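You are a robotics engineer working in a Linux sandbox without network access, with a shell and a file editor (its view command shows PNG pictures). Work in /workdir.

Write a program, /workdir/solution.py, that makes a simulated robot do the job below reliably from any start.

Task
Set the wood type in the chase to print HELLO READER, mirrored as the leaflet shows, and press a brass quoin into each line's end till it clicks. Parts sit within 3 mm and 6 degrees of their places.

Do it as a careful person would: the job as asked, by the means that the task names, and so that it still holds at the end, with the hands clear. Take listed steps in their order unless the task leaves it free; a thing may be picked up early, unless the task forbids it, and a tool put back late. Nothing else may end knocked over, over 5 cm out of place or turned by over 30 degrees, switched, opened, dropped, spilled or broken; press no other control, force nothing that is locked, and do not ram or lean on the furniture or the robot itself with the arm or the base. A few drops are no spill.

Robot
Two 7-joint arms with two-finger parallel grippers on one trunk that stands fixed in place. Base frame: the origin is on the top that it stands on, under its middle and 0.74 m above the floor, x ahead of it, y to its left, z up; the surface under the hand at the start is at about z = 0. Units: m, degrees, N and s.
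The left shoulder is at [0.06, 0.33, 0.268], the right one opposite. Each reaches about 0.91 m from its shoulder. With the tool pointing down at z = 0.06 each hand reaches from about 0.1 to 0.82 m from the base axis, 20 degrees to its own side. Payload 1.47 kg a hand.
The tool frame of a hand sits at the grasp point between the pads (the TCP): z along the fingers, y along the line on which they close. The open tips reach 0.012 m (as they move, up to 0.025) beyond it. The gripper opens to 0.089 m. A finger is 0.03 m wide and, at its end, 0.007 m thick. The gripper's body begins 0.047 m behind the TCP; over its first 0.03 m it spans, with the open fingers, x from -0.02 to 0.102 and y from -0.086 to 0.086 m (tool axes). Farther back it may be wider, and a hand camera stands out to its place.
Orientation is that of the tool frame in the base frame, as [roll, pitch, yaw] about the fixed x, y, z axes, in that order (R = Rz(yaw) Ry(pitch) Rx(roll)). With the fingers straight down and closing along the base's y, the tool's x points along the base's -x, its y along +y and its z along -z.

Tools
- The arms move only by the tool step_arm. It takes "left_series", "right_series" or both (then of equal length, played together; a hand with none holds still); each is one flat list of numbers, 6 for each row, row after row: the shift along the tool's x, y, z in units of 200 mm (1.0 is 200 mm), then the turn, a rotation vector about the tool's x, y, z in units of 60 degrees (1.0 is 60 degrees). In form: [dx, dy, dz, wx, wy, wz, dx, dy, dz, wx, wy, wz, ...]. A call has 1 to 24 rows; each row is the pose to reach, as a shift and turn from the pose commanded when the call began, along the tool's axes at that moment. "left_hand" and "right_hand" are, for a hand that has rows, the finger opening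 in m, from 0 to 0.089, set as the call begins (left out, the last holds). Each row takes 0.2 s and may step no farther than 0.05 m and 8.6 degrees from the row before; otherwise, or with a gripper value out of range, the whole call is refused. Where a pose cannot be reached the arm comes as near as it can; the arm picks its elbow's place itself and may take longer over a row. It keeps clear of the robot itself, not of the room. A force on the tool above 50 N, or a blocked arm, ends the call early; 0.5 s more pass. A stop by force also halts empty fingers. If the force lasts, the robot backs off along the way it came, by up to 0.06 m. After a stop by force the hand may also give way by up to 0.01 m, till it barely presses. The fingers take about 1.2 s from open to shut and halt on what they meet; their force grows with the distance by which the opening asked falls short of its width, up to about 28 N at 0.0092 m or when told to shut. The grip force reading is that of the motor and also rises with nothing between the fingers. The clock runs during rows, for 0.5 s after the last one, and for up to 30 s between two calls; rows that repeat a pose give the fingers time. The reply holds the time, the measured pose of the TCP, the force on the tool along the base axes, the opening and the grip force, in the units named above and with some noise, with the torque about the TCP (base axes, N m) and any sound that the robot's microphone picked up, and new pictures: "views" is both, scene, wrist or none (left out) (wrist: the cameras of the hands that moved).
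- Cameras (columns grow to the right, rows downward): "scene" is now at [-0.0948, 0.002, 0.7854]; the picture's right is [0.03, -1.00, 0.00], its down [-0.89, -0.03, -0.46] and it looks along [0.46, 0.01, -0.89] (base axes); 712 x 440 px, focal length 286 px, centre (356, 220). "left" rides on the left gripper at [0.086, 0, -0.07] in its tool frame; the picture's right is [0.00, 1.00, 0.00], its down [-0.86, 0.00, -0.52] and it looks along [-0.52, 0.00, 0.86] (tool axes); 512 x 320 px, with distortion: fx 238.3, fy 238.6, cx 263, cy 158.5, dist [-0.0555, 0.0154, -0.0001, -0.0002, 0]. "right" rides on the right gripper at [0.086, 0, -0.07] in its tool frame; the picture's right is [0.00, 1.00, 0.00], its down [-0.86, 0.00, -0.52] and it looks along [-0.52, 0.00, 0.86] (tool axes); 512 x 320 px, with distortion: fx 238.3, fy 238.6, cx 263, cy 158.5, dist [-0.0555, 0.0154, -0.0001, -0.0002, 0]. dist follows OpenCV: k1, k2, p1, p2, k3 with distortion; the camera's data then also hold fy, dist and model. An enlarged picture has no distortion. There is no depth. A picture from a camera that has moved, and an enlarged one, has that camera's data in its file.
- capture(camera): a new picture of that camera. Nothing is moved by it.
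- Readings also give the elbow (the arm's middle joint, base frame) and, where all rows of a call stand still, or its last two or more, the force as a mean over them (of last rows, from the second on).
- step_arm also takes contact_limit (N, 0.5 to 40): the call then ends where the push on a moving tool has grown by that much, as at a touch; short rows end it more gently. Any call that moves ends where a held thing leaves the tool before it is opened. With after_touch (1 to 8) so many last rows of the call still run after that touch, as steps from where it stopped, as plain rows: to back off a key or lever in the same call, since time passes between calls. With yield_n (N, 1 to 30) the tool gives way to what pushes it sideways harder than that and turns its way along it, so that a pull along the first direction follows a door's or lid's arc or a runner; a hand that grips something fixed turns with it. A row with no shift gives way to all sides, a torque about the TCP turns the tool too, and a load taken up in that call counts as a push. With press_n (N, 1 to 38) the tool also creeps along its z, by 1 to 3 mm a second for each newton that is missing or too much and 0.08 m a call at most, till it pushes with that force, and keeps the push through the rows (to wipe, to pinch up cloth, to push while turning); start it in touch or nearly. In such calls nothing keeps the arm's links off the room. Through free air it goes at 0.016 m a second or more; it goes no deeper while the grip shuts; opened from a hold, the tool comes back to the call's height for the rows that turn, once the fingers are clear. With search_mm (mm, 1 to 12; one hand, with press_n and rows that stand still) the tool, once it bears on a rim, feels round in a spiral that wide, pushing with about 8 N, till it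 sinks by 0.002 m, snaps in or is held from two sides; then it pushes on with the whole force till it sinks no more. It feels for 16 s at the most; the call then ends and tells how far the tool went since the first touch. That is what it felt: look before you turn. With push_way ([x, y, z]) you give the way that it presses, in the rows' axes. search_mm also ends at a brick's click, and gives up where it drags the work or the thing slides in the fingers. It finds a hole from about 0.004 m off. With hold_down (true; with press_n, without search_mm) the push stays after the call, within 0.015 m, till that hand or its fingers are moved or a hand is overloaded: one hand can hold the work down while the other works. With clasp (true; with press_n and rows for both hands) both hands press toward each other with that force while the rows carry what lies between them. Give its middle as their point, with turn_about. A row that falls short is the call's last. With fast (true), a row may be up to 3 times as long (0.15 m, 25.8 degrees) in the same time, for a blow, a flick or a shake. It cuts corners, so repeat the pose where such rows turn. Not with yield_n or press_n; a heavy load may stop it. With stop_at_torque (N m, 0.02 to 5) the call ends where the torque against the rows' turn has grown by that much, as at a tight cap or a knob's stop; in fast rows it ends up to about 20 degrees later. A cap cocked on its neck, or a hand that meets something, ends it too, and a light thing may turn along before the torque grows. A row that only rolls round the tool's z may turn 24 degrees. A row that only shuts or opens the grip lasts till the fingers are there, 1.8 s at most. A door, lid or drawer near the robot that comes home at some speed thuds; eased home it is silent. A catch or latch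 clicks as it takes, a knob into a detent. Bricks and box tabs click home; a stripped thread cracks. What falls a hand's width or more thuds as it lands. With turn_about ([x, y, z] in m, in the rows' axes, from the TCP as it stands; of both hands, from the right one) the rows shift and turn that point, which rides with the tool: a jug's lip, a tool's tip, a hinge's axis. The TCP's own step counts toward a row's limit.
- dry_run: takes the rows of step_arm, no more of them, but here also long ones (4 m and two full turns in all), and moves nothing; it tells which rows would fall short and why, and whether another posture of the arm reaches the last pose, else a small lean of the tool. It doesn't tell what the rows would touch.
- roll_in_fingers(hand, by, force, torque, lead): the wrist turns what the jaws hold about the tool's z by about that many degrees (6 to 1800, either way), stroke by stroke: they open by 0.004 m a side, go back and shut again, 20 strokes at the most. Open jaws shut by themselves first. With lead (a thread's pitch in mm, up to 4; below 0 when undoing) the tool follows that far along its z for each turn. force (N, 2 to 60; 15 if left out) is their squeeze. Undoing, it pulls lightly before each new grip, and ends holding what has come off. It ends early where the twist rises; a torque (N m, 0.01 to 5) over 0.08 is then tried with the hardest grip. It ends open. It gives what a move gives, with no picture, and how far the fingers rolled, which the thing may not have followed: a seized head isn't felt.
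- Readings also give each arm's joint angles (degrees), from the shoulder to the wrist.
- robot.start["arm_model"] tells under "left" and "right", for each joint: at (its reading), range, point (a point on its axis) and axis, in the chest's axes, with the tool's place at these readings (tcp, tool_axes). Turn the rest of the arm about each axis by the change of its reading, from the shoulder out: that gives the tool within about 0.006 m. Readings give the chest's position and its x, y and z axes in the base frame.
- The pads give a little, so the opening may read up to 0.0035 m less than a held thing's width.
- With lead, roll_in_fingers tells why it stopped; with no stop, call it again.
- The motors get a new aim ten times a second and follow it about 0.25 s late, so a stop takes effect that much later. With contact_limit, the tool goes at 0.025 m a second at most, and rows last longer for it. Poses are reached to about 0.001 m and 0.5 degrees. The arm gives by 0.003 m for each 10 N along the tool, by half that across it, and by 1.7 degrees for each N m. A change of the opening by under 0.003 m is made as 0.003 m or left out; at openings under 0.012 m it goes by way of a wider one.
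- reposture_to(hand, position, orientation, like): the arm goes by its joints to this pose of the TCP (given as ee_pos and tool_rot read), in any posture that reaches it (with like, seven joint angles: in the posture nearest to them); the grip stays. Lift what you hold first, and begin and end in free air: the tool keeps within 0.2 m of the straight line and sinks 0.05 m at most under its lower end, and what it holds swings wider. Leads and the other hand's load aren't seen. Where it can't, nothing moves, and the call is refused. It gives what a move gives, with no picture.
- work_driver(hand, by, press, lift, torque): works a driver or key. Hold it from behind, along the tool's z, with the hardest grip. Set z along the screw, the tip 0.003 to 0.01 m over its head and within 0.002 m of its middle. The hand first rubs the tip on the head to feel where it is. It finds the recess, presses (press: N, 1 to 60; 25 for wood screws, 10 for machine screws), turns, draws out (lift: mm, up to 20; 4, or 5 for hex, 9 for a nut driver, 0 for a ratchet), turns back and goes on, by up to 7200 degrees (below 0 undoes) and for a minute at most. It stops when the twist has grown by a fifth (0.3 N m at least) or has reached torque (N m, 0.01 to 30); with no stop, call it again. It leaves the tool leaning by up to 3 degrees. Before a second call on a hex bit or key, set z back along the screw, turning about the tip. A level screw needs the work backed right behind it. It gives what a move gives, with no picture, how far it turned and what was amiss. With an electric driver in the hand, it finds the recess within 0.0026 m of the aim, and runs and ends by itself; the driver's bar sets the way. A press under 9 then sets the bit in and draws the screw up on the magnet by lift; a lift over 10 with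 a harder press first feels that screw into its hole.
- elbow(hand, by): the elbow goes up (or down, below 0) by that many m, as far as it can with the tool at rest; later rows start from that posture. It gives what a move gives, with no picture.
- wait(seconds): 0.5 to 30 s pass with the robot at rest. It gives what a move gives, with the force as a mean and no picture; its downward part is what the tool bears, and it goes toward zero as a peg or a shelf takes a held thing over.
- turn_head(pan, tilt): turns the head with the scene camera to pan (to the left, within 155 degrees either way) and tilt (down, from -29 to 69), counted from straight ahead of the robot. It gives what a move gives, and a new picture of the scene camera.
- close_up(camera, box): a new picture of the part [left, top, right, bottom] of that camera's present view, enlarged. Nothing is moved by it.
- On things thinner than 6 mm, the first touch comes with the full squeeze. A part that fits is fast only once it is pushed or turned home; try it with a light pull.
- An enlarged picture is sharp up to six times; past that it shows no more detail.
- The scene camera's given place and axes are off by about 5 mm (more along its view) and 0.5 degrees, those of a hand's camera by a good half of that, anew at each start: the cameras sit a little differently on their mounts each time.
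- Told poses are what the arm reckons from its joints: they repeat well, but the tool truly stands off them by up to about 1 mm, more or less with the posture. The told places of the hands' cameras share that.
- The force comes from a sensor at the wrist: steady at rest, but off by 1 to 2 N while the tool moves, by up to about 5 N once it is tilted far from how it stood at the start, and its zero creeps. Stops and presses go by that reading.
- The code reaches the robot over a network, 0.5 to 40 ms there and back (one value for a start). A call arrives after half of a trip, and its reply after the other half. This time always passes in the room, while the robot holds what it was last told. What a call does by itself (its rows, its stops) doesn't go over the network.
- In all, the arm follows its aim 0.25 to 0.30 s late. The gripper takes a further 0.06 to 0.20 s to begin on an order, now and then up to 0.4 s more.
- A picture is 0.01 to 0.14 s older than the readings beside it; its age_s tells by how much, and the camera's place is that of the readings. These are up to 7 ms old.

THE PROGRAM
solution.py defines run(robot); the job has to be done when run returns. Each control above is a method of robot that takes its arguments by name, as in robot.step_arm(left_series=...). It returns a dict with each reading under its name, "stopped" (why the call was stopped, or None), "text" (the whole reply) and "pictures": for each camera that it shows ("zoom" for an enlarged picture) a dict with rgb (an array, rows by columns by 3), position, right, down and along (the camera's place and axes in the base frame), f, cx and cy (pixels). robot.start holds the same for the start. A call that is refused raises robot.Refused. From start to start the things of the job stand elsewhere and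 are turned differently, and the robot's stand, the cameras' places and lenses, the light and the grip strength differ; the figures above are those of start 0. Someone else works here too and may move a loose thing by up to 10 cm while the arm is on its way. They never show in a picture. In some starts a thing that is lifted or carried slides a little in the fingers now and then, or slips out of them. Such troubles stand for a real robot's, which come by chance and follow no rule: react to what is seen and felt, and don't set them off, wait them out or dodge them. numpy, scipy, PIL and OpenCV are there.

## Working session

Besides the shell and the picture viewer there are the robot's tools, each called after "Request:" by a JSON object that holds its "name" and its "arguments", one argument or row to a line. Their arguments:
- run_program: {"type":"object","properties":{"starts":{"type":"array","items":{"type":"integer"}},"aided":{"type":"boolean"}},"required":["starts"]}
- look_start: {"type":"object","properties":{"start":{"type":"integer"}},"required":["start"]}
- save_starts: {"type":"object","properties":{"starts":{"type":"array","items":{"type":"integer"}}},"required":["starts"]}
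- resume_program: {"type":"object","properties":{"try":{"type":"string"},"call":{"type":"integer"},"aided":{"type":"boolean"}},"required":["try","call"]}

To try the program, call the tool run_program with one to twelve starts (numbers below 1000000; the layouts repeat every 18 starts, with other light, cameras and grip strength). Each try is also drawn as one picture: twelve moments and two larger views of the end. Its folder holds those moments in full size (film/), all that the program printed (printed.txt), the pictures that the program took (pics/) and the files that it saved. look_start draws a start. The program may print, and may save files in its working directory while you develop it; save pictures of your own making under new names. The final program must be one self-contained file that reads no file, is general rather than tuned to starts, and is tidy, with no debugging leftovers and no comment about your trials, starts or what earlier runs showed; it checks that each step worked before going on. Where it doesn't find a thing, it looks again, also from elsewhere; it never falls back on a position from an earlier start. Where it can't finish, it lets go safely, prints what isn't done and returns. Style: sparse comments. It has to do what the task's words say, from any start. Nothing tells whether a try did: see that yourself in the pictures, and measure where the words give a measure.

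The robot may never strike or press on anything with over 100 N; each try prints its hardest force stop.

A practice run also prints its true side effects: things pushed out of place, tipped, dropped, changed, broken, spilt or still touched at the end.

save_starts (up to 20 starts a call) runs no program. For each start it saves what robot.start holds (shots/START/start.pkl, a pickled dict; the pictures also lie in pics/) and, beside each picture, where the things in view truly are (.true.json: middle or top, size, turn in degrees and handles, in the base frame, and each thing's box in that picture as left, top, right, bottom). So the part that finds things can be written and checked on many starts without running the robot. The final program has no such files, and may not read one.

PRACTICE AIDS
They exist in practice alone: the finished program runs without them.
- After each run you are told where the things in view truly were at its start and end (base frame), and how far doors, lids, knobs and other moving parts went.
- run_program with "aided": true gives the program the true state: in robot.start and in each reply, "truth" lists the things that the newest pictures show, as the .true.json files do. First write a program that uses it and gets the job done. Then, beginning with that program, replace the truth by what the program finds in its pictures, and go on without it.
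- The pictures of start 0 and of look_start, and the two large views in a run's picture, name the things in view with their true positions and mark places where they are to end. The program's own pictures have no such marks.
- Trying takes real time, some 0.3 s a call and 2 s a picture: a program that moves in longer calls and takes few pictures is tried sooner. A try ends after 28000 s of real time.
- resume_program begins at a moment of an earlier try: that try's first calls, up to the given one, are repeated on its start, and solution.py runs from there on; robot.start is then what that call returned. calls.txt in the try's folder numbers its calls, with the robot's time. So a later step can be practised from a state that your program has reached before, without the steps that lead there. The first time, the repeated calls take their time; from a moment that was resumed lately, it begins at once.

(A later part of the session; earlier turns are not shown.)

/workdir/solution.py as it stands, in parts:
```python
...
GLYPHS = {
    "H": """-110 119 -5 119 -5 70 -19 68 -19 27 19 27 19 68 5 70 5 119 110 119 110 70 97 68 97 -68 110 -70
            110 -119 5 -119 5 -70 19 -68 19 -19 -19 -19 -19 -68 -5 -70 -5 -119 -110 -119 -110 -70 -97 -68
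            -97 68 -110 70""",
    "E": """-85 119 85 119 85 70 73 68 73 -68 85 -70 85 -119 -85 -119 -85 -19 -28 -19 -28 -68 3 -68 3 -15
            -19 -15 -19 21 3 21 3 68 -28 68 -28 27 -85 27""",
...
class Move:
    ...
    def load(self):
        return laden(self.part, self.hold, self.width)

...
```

View /workdir/runs/046_start6012/film.png

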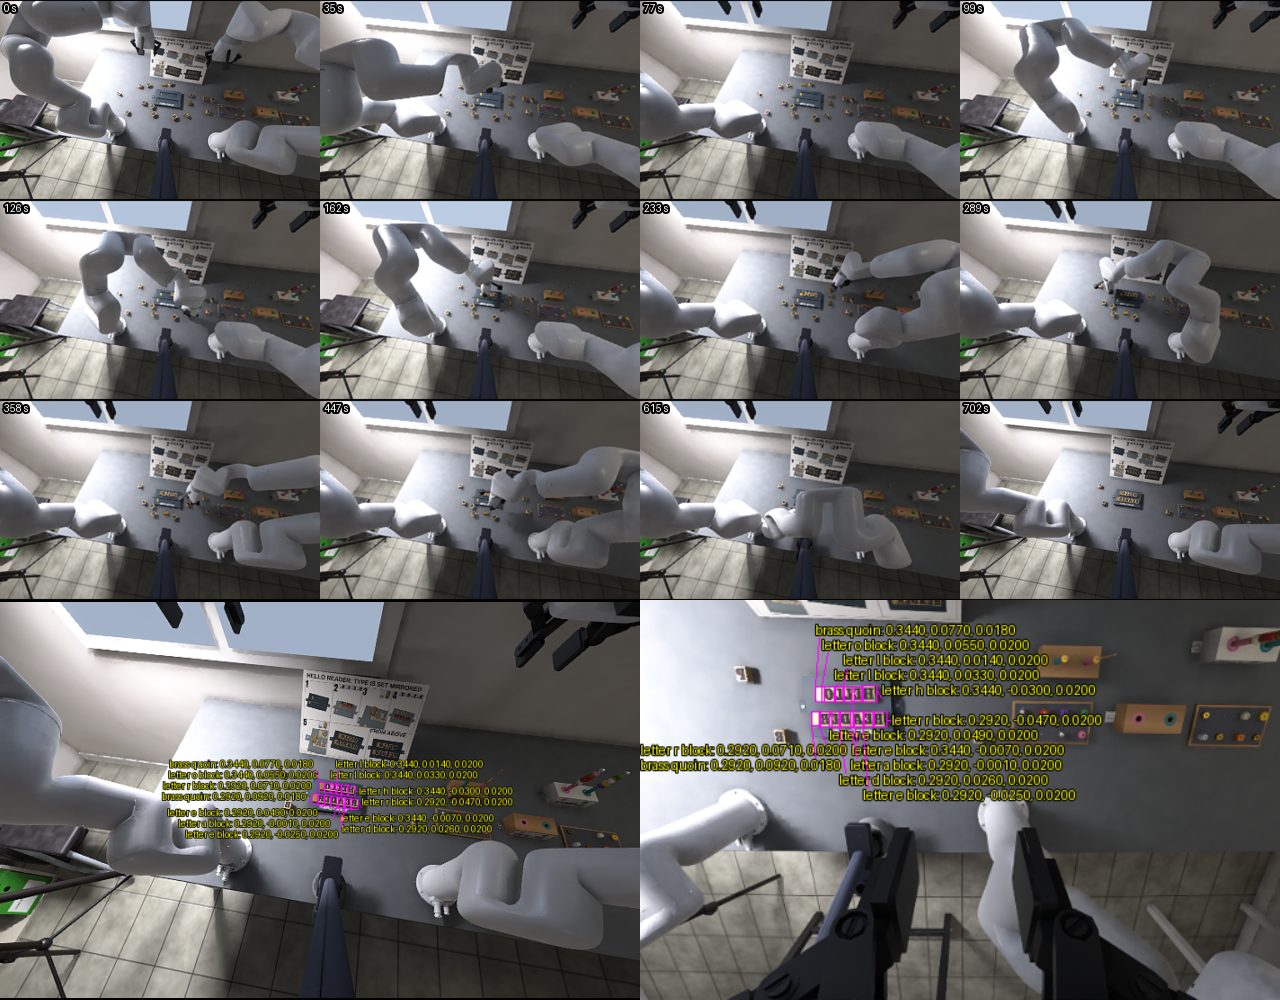

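```bash
cd /workdir; grep -n -i "snap\|click" solution.py; echo; ls runs/046_start6012/pics | tail -8; echo; sed -n '/def lock/,/^    def [a-z_]*(self.*$/p' solution.py | head -60; tail -75 solution.py
```

```text
849:        self.clicked = False
881:        self.clicked |= any(sound in str(self.state.get("heard")) for sound in ("click", "snap"))
907:        """Pushes along the fingers ever harder till it clicks, easing off what pushes sideways, and lets up again."""
916:            if self.clicked:
1906:        """Lets go of the quoin and presses on its top with shut fingers till it clicks."""
1926:        if place.kind == QUOIN and not self.body.clicked:
1927:            raise Trouble("it has not clicked")
1963:        self.body.clicked = False

690_zoom.json
690_zoom.png
697_zoom.json
697_zoom.png
717_zoom.json
717_zoom.png
720_zoom.json
720_zoom.png

        self.body.clicked = False
        chase = self.insert(move, place)
        if place.kind == QUOIN:
            self.press_home(move, place, chase)
        else:
            self.close_up(move, place, chase)
            self.release(move, LENGTH + 8 * MM)
        self.check_place(move.hand, place)

    def let_go(self):
        """Leaves the hand at work empty and off the table."""
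        hand, move = self.active, self.held
        if hand is None:
            return
        tool = self.body.tool(hand)
        if move:
            self.last_seen = tool[:3, 3]
        if move and self.body.holds(hand, move.thickness, move.width):
            self.body.go(hand, raised(tool, move.load, 0.035), step=0.012)
            move.rolled = move.part.T[:3, :3] if move.rolled is None else move.rolled
            return self.set_down(move)
        self.held = None
        self.body.grip(hand, max(self.body.opening(hand), 0.038))
        if tool[2, 3] < 0.07:
            self.body.go(hand, backed_off(tool), step=0.012)

    def do(self):
        patience, proofread, upset = Counter(), None, False
        while place := next((place for place in self.places if not place.part), None):
            patience[place] += 1
            if patience[place] > 20:
                raise Trouble(f"{place} could not be set")
            try:
                if upset:
                    self.let_go()
                    upset = False
                if self.spots is None:
                    self.settle_in()
                self.search(self.last_seen)
                if place.kind == QUOIN and place is not proofread and not self.strays():
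                    self.check_line(place.row)
                    proofread = place
                self.advance(place)
            except (Trouble, self.body.robot.Refused) as trouble:
                print(f"{place}: {trouble}")
                patience[place] += 6 if isinstance(trouble, Hindered) else 0
                self.given_up.clear()
                proofread, upset = None, True
        for row in range(len(LINES)):
            for place in self.proofread(row):
                place.part = None

    def finish(self):
        """Puts down whatever is still held, if need be where the hand is, and takes the hands away."""
        with contextlib.suppress(Trouble):
            if self.held or not all(place.part for place in self.places):
                self.let_go()
        with contextlib.suppress(Trouble):
            if self.held:
                tool = self.body.tool(self.active)
                self.body.go(self.active, shifted(tool, -UP * tool[2, 3]), step=0.006, contact_limit=3)
                self.release(self.held, self.held.opening)
            self.use(None)


def run(robot):
    job = Job(robot)
    try:
        job.do()
    except (Trouble, robot.Refused) as trouble:
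        print("Stopped:", trouble)
    finally:
        job.finish()
    left = [str(place) for place in job.places if not place.part]
    print("Not done: " + ", ".join(left) if left else "Both lines are set and locked.")
```

```bash
cd /workdir; for d in runs/046_*; do echo "$d: $(ls $d/pics | grep png | tail -3 | tr '\n' ' ') $(cmp -s $d/solution.py solution.py && echo same)"; done
```

```text
runs/046_start6012: 697_zoom.png 717_zoom.png 720_zoom.png  same
runs/046_start6013: 377_zoom.png 393_zoom.png 396_zoom.png  same
runs/046_start6015: 414_zoom.png 428_zoom.png 431_zoom.png  same
runs/046_start6017: 425_zoom.png 441_zoom.png 444_zoom.png  same
runs/046_start6019: 423_zoom.png 439_zoom.png 442_zoom.png  same
runs/046_start6021: 444_zoom.png 455_zoom.png 459_zoom.png  same
runs/046_start6022: 387_zoom.png 401_zoom.png 404_zoom.png  same
runs/046_start6023: 427_zoom.png 446_zoom.png 449_zoom.png  same
runs/046_start6025: 355_zoom.png 373_zoom.png 376_zoom.png  same
runs/046_start6026: 391_zoom.png 407_zoom.png 410_zoom.png  same
runs/046_start6027: 410_zoom.png 425_zoom.png 428_zoom.png  same
runs/046_start6029: 440_zoom.png 453_zoom.png 456_zoom.png  same
```

```bash
cd /workdir; sed -n 1900,1965p solution.py; python - <<'E'
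import glob, cv2, numpy as np
tiles=[]
for d in sorted(glob.glob('runs/046_*')):
    p=sorted(glob.glob(d+'/pics/*_zoom.png'))[-1]
    im=cv2.imread(p)
    h,w=im.shape[:2]
    s=min(480/w,330/h)
    im=cv2.resize(im,(int(w*s),int(h*s)),interpolation=cv2.INTER_AREA)
    t=np.zeros((330,480,3),np.uint8); t[:im.shape[0],:im.shape[1]]=im
    cv2.putText(t,d[-4:],(5,22),0,0.7,(0,255,255),2)
    tiles.append(t)
cv2.imwrite('/tmp/ends046.png',np.vstack([np.hstack(tiles[i:i+3]) for i in range(0,12,3)]))
E
```

```text
        goal = move.over(chase @ shifted(place.T, [3 * MM, 0, 0]))
        goal[2, 3] = tool[2, 3] + 0.8 * MM
        body.go(hand, shifted(tool, UP * 0.8 * MM), goal, step=0.001, contact_limit=5)
        self.check_grip(move)

    def press_home(self, move, place, chase):
        """Lets go of the quoin and presses on its top with shut fingers till it clicks."""
        body, hand = self.body, move.hand
        body.grip(hand, LENGTH + 8 * MM)
        self.held = None
        touch = pose(body.tool(hand)[:3, :3], apply(chase @ place.T, [-10 * MM, 0, 10 * MM + TIP]))
        body.go(hand, shifted(body.tool(hand), UP * 16 * MM), step=0.008)
        body.grip(hand, 0)
        body.go(hand, shifted(touch, UP * 7 * MM), shifted(touch, UP * -3 * MM), step=0.005, contact_limit=3)
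        body.press(hand)
        body.go(hand, shifted(touch, UP * 0.035), step=0.012, opening=0.06)

    def shows(self, view, place):
        """Whether the view shows the right letter at this place, the right way round."""
        T, spread = self.chase @ place.T, freedom((5, 2, 0), (0, 0, 5))
        seen = fit_face(view, place.kind, fit_face(view, place.kind, T, spread, 1.0).T, spread, 0.45)
        return seen.score > 0.85 and gap(seen.T, T)[0] < 5 * MM

    def check_place(self, hand, place):
        T = self.chase @ place.T
        self.last_seen = T[:3, 3]
        if place.kind == QUOIN and not self.body.clicked:
            raise Trouble("it has not clicked")
        around = apply(T, corners((-0.04, -0.03, 0.01), (0.04, 0.03, 0.01)))
        if place.kind != QUOIN and not self.shows(self.eyes.look(hand, around), place):
            raise Trouble("it does not sit right")
        place.part, self.caution = Part(place.kind, T), 1.0

    def proofread(self, row):
        """The places of a line that, seen from two sides, do not show their letters."""
        doubtful = [place for place in self.places if place.row == row and place.kind != QUOIN]
        line = apply(self.chase, rectangle(SLOTS[row] + [[-0.01], [0.01]], 0.03))
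        hand, views = self.hands_for(line.mean(0))[0], 0
        for yaw in yaw_of(self.body.tool(hand)) + np.array([0, 90, 180, 270]):
            if doubtful and views < 2 and self.aim(hand, line.mean(0), [yaw], (15, 0), 0.26):
                view, views = self.eyes.look(hand, line), views + 1
                doubtful = [place for place in doubtful if not self.shows(view, place)]
        return doubtful if views else []

    def check_line(self, row):
        """Before a line is locked: from its first wrong place on, its letters count as loose again."""
        wrong = self.proofread(row)
        if wrong:
            for place in self.places[self.places.index(wrong[0]):]:
                if place.part and place not in wrong:
                    self.parts.append(place.part)
                place.part = None
            self.last_seen = apply(self.chase, wrong[0].T[:3, 3])
            raise Trouble(f"{wrong[0]} is out of place")

    def advance(self, place):
        """One move toward filling the place."""
        move = self.plan(place)
        if not self.approach(move):
            return
        self.pick(move)
        if move.rolled is not None:
            return self.set_down(move)
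        self.body.clicked = False
        chase = self.insert(move, place)
        if place.kind == QUOIN:
```

View /tmp/ends046.png

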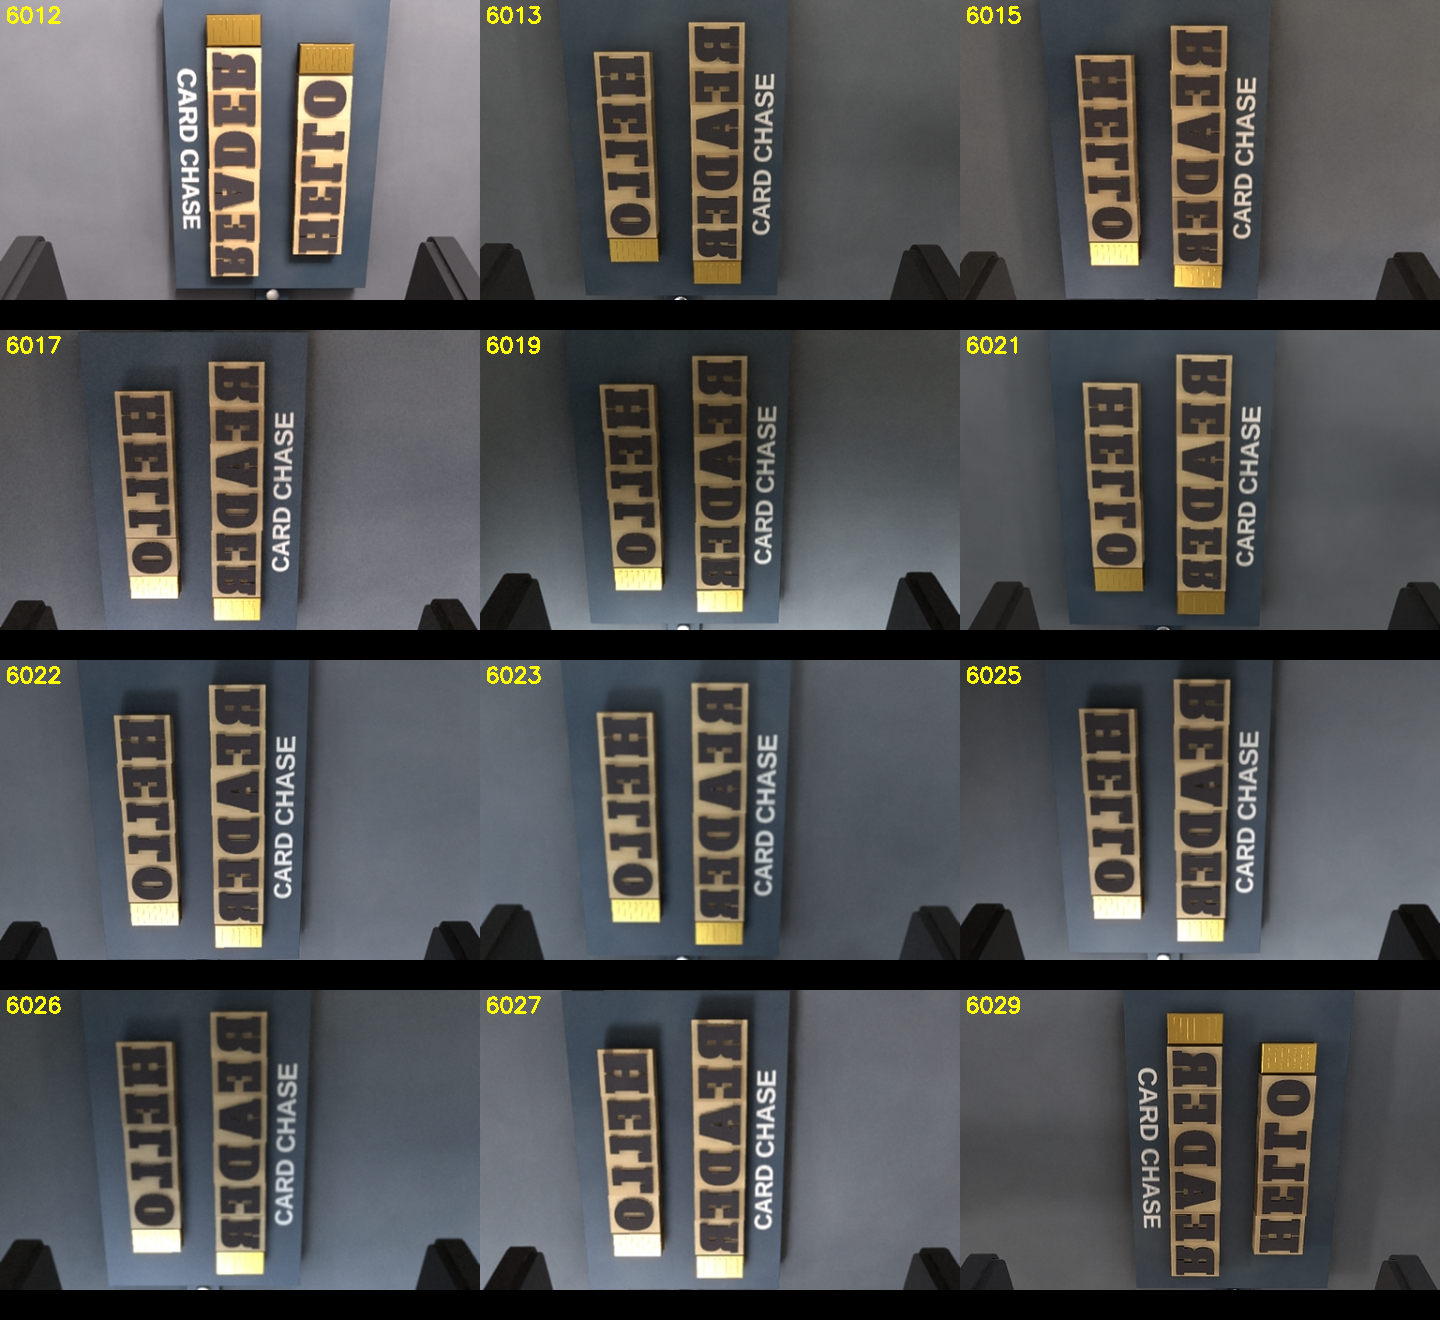

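```bash
cd /workdir; grep -n -A22 "def right_way_up" solution.py; echo; for r in 036 040 046; do echo "== $r"; cat runs/${r}_*/printed.txt | grep "left the tool" | sed -E 's/^the ([A-Za-z]+) of ([A-Z]+).*/\1 \2/' | sort | uniq -c | tr '\n' ';'; echo; echo "starts with slips: $(grep -l 'left the tool' runs/${r}_*/printed.txt | wc -l)"; done; grep -n -A48 "    def pick" solution.py
```

```text
599:def right_way_up(view, T):
600-    """An H's pose, turned so that its shorter counter is the upper one."""
601-    face = fit_face(view, "H", T, freedom((2, 2, 0), (0, 0, 3)), 0.45).T @ FACE
602-    strip = np.stack(np.meshgrid(np.linspace(-1, 1, 11), np.linspace(0, 7.8, 79), [-0.75]), -1).reshape(-1, 3) * MM
603-    lengths = []
604-    for half in (np.eye(4), HALF_TURN):
605-        wood = sample(view.warmth, view.project(apply(face @ half, strip))).reshape(79, -1).mean(1)
606-        wood -= wood[:10].mean()
607-        lengths.append(np.clip(wood / max(np.percentile(wood, 75), 0.01), 0, 1).sum())
608-    return T if lengths[0] <= lengths[1] else T @ HALF_TURN
609-
610-
611-def read_letters(view, frame, half, hidden):
612-    """The blocks whose faces lie in or near the frame's xy plane."""
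613-    pitch, spread = 2 * MM, freedom((5, 5, 0), (0, 0, 15))
614-    names, masks, patterns = stencils()
615-    plan, shown = (view.plan(image, frame, half + 10 * pitch, pitch) for image in (view.wood, np.float32(~hidden)))
616-    mean, square = cv2.blur(plan, (13, 13)), cv2.blur(plan ** 2, (13, 13))
617-    likely = (square > 1.04 * mean ** 2) & (cv2.erode(shown, disc(6)) > 0.9)
618-    cells = np.argwhere(likely[10:-10, 10:-10])
619-    windows = np.lib.stride_tricks.sliding_window_view(plan, (21, 21))
620-    scores = np.zeros((len(cells), len(names)), np.float32)
621-    for first in range(0, len(cells), 4000):

== 036
      1 E HELLO;      1 E READER;      1 L HELLO;      2 quoin HELLO;
starts with slips: 4
== 040
      1 E HELLO;      1 E READER;      1 O HELLO;      1 R READER;      1 quoin READER;
starts with slips: 3
== 046
      1 A READER;      2 D READER;      5 quoin HELLO;      3 quoin READER;
starts with slips: 8
1223:    def pick(self):
1224-        return self.part.T @ self.hold
1225-
1226-    @property
1227-    def load(self):
1228-        return laden(self.part, self.hold, self.width)
1229-
1230-    def room(self, boxes):
1231-        return room_for(boxes, [self.pick], gripping(self.opening, self.thickness))[0]
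1232-
1233-    def lifts(self, boxes):
1234-        """Where the hand may take the part first: straight up or, under an overhang, rather back along the fingers."""
1235-        ways = [shifted(self.pick, UP * 0.035), shifted(self.pick @ HOVER, UP * 0.005)]
1236-        rooms = [room_for(boxes, [shifted(T, UP * rise) for rise in (0, 0.02, 0.04)], self.load).min() for T in ways]
1237-        return ways[::-1] if rooms[1] > rooms[0] + 3 * MM else ways
1238-
1239-
1240-def setting_holds(part):
1241-    """Upright holds across the part's length, the pads a little behind the side that will meet its neighbour."""
1242-    x, _, z = part.shape.half
1243-    bare = (13 if part.kind == QUOIN else 12) * MM
1244-    for cost, back in enumerate((3, 1, 7)):
1245-        for yaw in (0, 180):
1246-            yield cost, pose(pointing_down(yaw), [x - (back + 15) * MM, 0, bare - z + TIP])
1247-
1248-
1249-def pad_overlaps(part, holds):
1250-    """For holds along one line, the lesser of the areas (square mm) in which the two pads meet the part."""
1251-    line, half = holds[0, :3, 1], part.shape.half
1252-    axis, pads = np.abs(line).argmax(), np.array([apply(hold, PAD) for hold in holds])
1253-    met = [pads + (side * half[axis] - pads[..., [axis]]) / line[axis] * line for side in (-1, 1)]
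1254-    return 4 * (np.abs(met) < half + 1e-6).all(-1).sum(-1).min(0)
1255-
1256-
1257-def closing_lines(part):
1258-    """Ways for the jaws to close: a cost, the line, the level line under it and the part's axes when it is set down.
1259-
1260-    Where a tilted part leaves no room to bank the hand with it, level jaws take it by its edges.
1261-    """
1262-    for axis, side in itertools.product(np.flatnonzero(np.abs(part.T[2, :3]) < 0.72), (-1, 1)):
1263-        line = side * part.T[:3, axis]
1264-        level_line = unit(line * [1, 1, 0])
1265-        bank = swung(level_line, line)
1266-        level = levelled(bank.T @ part.T[:3, :3])
1267-        yield abs(line[2]), line, level_line, level
1268-        if abs(line[2]) > 0.1:
1269-            yield 3, level_line, level_line, bank @ level
1270-
1271-
--
1804:    def pick(self, move):
1805-        body, hand = self.body, move.hand
1806-        lifted = next((T for T in move.lifts(self.obstacles(hand, move.part))
1807-                       if body.reaches(hand, [move.pick @ HOVER, move.pick, T, raised(T, move.load, 0.045)])), None)
1808-        if lifted is None:
1809-            self.failures += [(hand, move.pick)] * 2
1810-            raise Trouble("the arm has no room to lift it")
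1811-        self.parts.remove(move.part)
1812-        body.go(hand, move.pick @ HOVER, move.pick, step=0.012, contact_limit=5)
1813-        arrived = gap(body.tool(hand), move.pick)[0] < 2.5 * MM
1814-        if arrived:
1815-            body.grip(hand, move.thickness - 10 * MM)
1816-        if not (arrived and body.holds(hand, move.thickness, move.width)):
1817-            self.failures.append((hand, move.pick))
1818-            body.grip(hand, move.opening)
1819-            body.go(hand, move.pick @ HOVER, step=0.012)
1820-            self.examine(move.part.at)
1821-            raise Trouble("the grip missed" if arrived else "the fingers met something")
1822-        self.held = move
1823-        stopped = body.go(hand, lifted, step=0.012)
1824-        self.check_grip(move, stopped)
1825-
1826-    def check_grip(self, move, stopped=None):
1827-        if not self.body.holds(move.hand, move.thickness, move.width):
1828-            raise Trouble("it slipped out")
1829-        if stopped:
1830-            raise Trouble(stopped)
1831-
1832-    def release(self, move, opening):
1833-        self.body.grip(move.hand, opening)
1834-        self.held = None
1835-        tool = self.body.tool(move.hand)
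1836-        self.body.go(move.hand, tool @ pose(at=UP * -0.02), backed_off(tool), step=0.012)
1837-
1838-    def set_down(self, move, shunned=None):
1839-        """Stands the held part on an open spot. An early touch may be on a stray thing; a second means it slid."""
1840-        body, hand = self.body, move.hand
1841-        for put in itertools.islice(self.puts(move, shunned=shunned), 4):
1842-            if self.travel(hand, shifted(put, UP * 0.035), move.load, [put]):
1843-                self.check_grip(move)
1844-                body.go(hand, shifted(put, UP * -6 * MM), step=0.006, contact_limit=3)
1845-                self.check_grip(move)
1846-                if body.tool(hand)[2, 3] - put[2, 3] > 17 * MM and shunned is None:
1847-                    body.go(hand, shifted(put, UP * 0.045))
1848-                    return self.set_down(move, put[:3, 3])
1849-                T = body.tool(hand) @ inv(move.hold)
1850-                self.parts.append(Part(move.part.kind, move.part.shape.resting(levelled(T[:3, :3]), T[:3, 3])))
1851-                return self.release(move, move.opening)
1852-        self.unfold(hand, move.load)
```

```bash
cd /workdir; ls dev | head -80 | tr '\n' ' '; echo; grep -n "^GLYPH\|^def glyph\|^def face\|^FACES\|^def template\|^def fit_face\|SYMM" solution.py; sed -n 1,75p solution.py | cut -c1-140
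```

```text
base.py cal.py cal2.py cal3.py chan.py corner.py exam.py fa.py glyphs.pkl glyphs.py grip.py h2.py h3.py hcheck.png hcheck.py hcheck2.png hdata.pkl hdata.py hdata2.pkl hdata2.py held.py hov.py hpatch.pkl htest.py htest2.py htest3.py htest4.py htest5.py k1.py k2.py kin.py lib.py meas1.py meas2.py meas3.py miss.py mock.py mont.py n1.py n2.py n3.py noway.py o11.py o11b.py o11c.py o11d.py o11e.py o11f.py o11g.py o11h.py o11y.py o11z.py pinch.py plan_test.py q2.py quoin_test.py read_test.py seg.py syn.py t1.py t2.py t3.py test_line.py tilt.py tilt2.py tilt3.py truths.py v1.py v2.py v3.py v4.py v5.py v6.py v7.py wall.py why.py 
139:GLYPHS = {
535:def face_picture(letter, blur):
565:def fit_face(view, letter, T, spread, blur):
720:def face_evidence(kind, T, silhouettes):
"""Sets HELLO READER in the chase, mirrored, and locks each line with a brass quoin."""
import contextlib
import functools
import itertools
from collections import Counter

import cv2
import numpy as np
from scipy.ndimage import map_coordinates, percentile_filter
from scipy.spatial.transform import Rotation

MM = 0.001
HANDS = ("left", "right")
CAMERAS = ("scene", *HANDS)
UP = np.array([0.0, 0.0, 1.0])


class Trouble(Exception):
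    """A step did not work; the part in work is looked for and tried anew."""


class Hindered(Trouble):
    """No move is open at all."""


# ---------------------------------------------------------------- poses

def pose(rot=None, at=(0, 0, 0)):
    T = np.eye(4)
    if rot is not None:
        T[:3, :3] = rot
    T[:3, 3] = at
    return T


def turn(vector):
    return cv2.Rodrigues(np.asarray(vector, float))[0]


def rotvec(rot):
    return Rotation.from_matrix(rot).as_rotvec()


def about(axis, degrees):
    return turn(np.eye(3)["xyz".index(axis)] * np.radians(degrees))


def inv(T):
    return pose(T[:3, :3].T, -T[:3, :3].T @ T[:3, 3])


def apply(T, points):
    return np.asarray(points, float) @ T[:3, :3].T + T[:3, 3]


def shifted(T, by):
    return pose(T[:3, :3], T[:3, 3] + by)


def nudged(T, twist):
    """T shifted by twist[:3] and turned in place by twist[3:], both in base axes."""
    return pose(turn(twist[3:]) @ T[:3, :3], T[:3, 3] + twist[:3])


def gap(A, B):
    """Distance (m) and angle (degrees) between two poses."""
    cosine = (np.sum(A[:3, :3] * B[:3, :3]) - 1) / 2
    return np.linalg.norm(A[:3, 3] - B[:3, 3]), np.degrees(np.arccos(np.clip(cosine, -1, 1)))


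def unit(v):
    return v / np.maximum(np.linalg.norm(v, axis=-1, keepdims=True), 1e-12)


def apart(a, b):
```

```bash
cd /workdir; python - <<'E'
import glob, json, cv2, numpy as np
import solution as s
print('O glyph:', s.GLYPHS['O'] if len(str(s.GLYPHS['O']))<600 else str(s.GLYPHS['O'])[:600])
ends={6012:(.344,.055,-90,0),6013:(.344,.055,-90,0),6015:(.346,-.142,-45,1),6017:(.344,.056,-90,1),6019:(.344,.055,-90,0),6021:(.344,.055,-90,0),
      6022:(.344,.055,-90,1),6023:(.275,-.071,-45,0),6025:(.344,.155,-90,0),6026:(.344,.055,-90,1),6027:(.346,-.142,-45,0),6029:(.344,.055,-90,1)}
rows={0:[],1:[]}
for n,(x,y,yaw,turned) in ends.items():
    p=sorted(glob.glob(f'runs/046_start{n}/pics/*_zoom.png'))[-2]
    c=json.load(open(p[:-4]+'.json')); im=cv2.imread(p)
    a=np.radians(yaw); ex=np.array([np.cos(a),np.sin(a),0]); ey=np.array([-np.sin(a),np.cos(a),0])
    u,v=np.meshgrid(np.linspace(-.018,.018,200),np.linspace(.02,-.02,222))
    P=np.array([x,y,.032])+u[...,None]*ex+v[...,None]*ey-np.array(c['position'])
    z=P@np.array(c['along']); U=c['cx']+c['f']*(P@np.array(c['right']))/z; V=c['cy']+c['f']*(P@np.array(c['down']))/z
    t=cv2.remap(im,U.astype('f4'),V.astype('f4'),cv2.INTER_CUBIC)
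    cv2.putText(t,f"{n}{' turned' if turned else ''}",(3,14),0,0.5,(0,255,255),1)
    rows[turned].append(t)
w=max(len(r) for r in rows.values())
cv2.imwrite('/tmp/o046.png',np.vstack([np.hstack(r+[np.zeros_like(r[0])]*(w-len(r))) for r in rows.values()]))
E
```

```text
O glyph: 0 119 58 104 90 68 102 12 102 -12 90 -68 58 -104 0 -119 -58 -104 -90 -68 -102 -12 -102 12 -90 68
            -58 104 | 0 68 13 63 20 45 20 -45 13 -63 0 -68 -13 -63 -20 -45 -20 45 -13 63
```

View /tmp/o046.png

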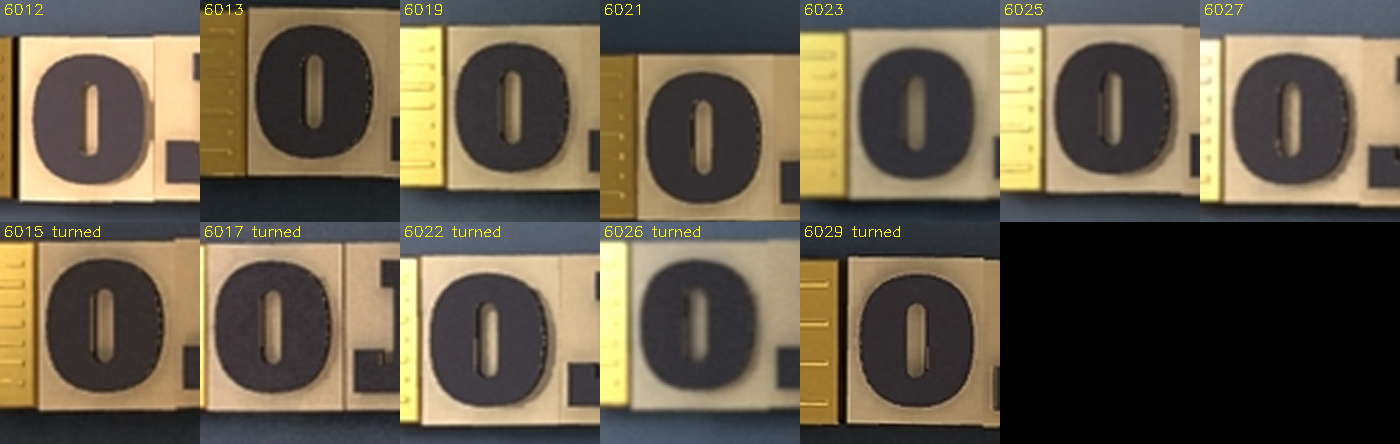

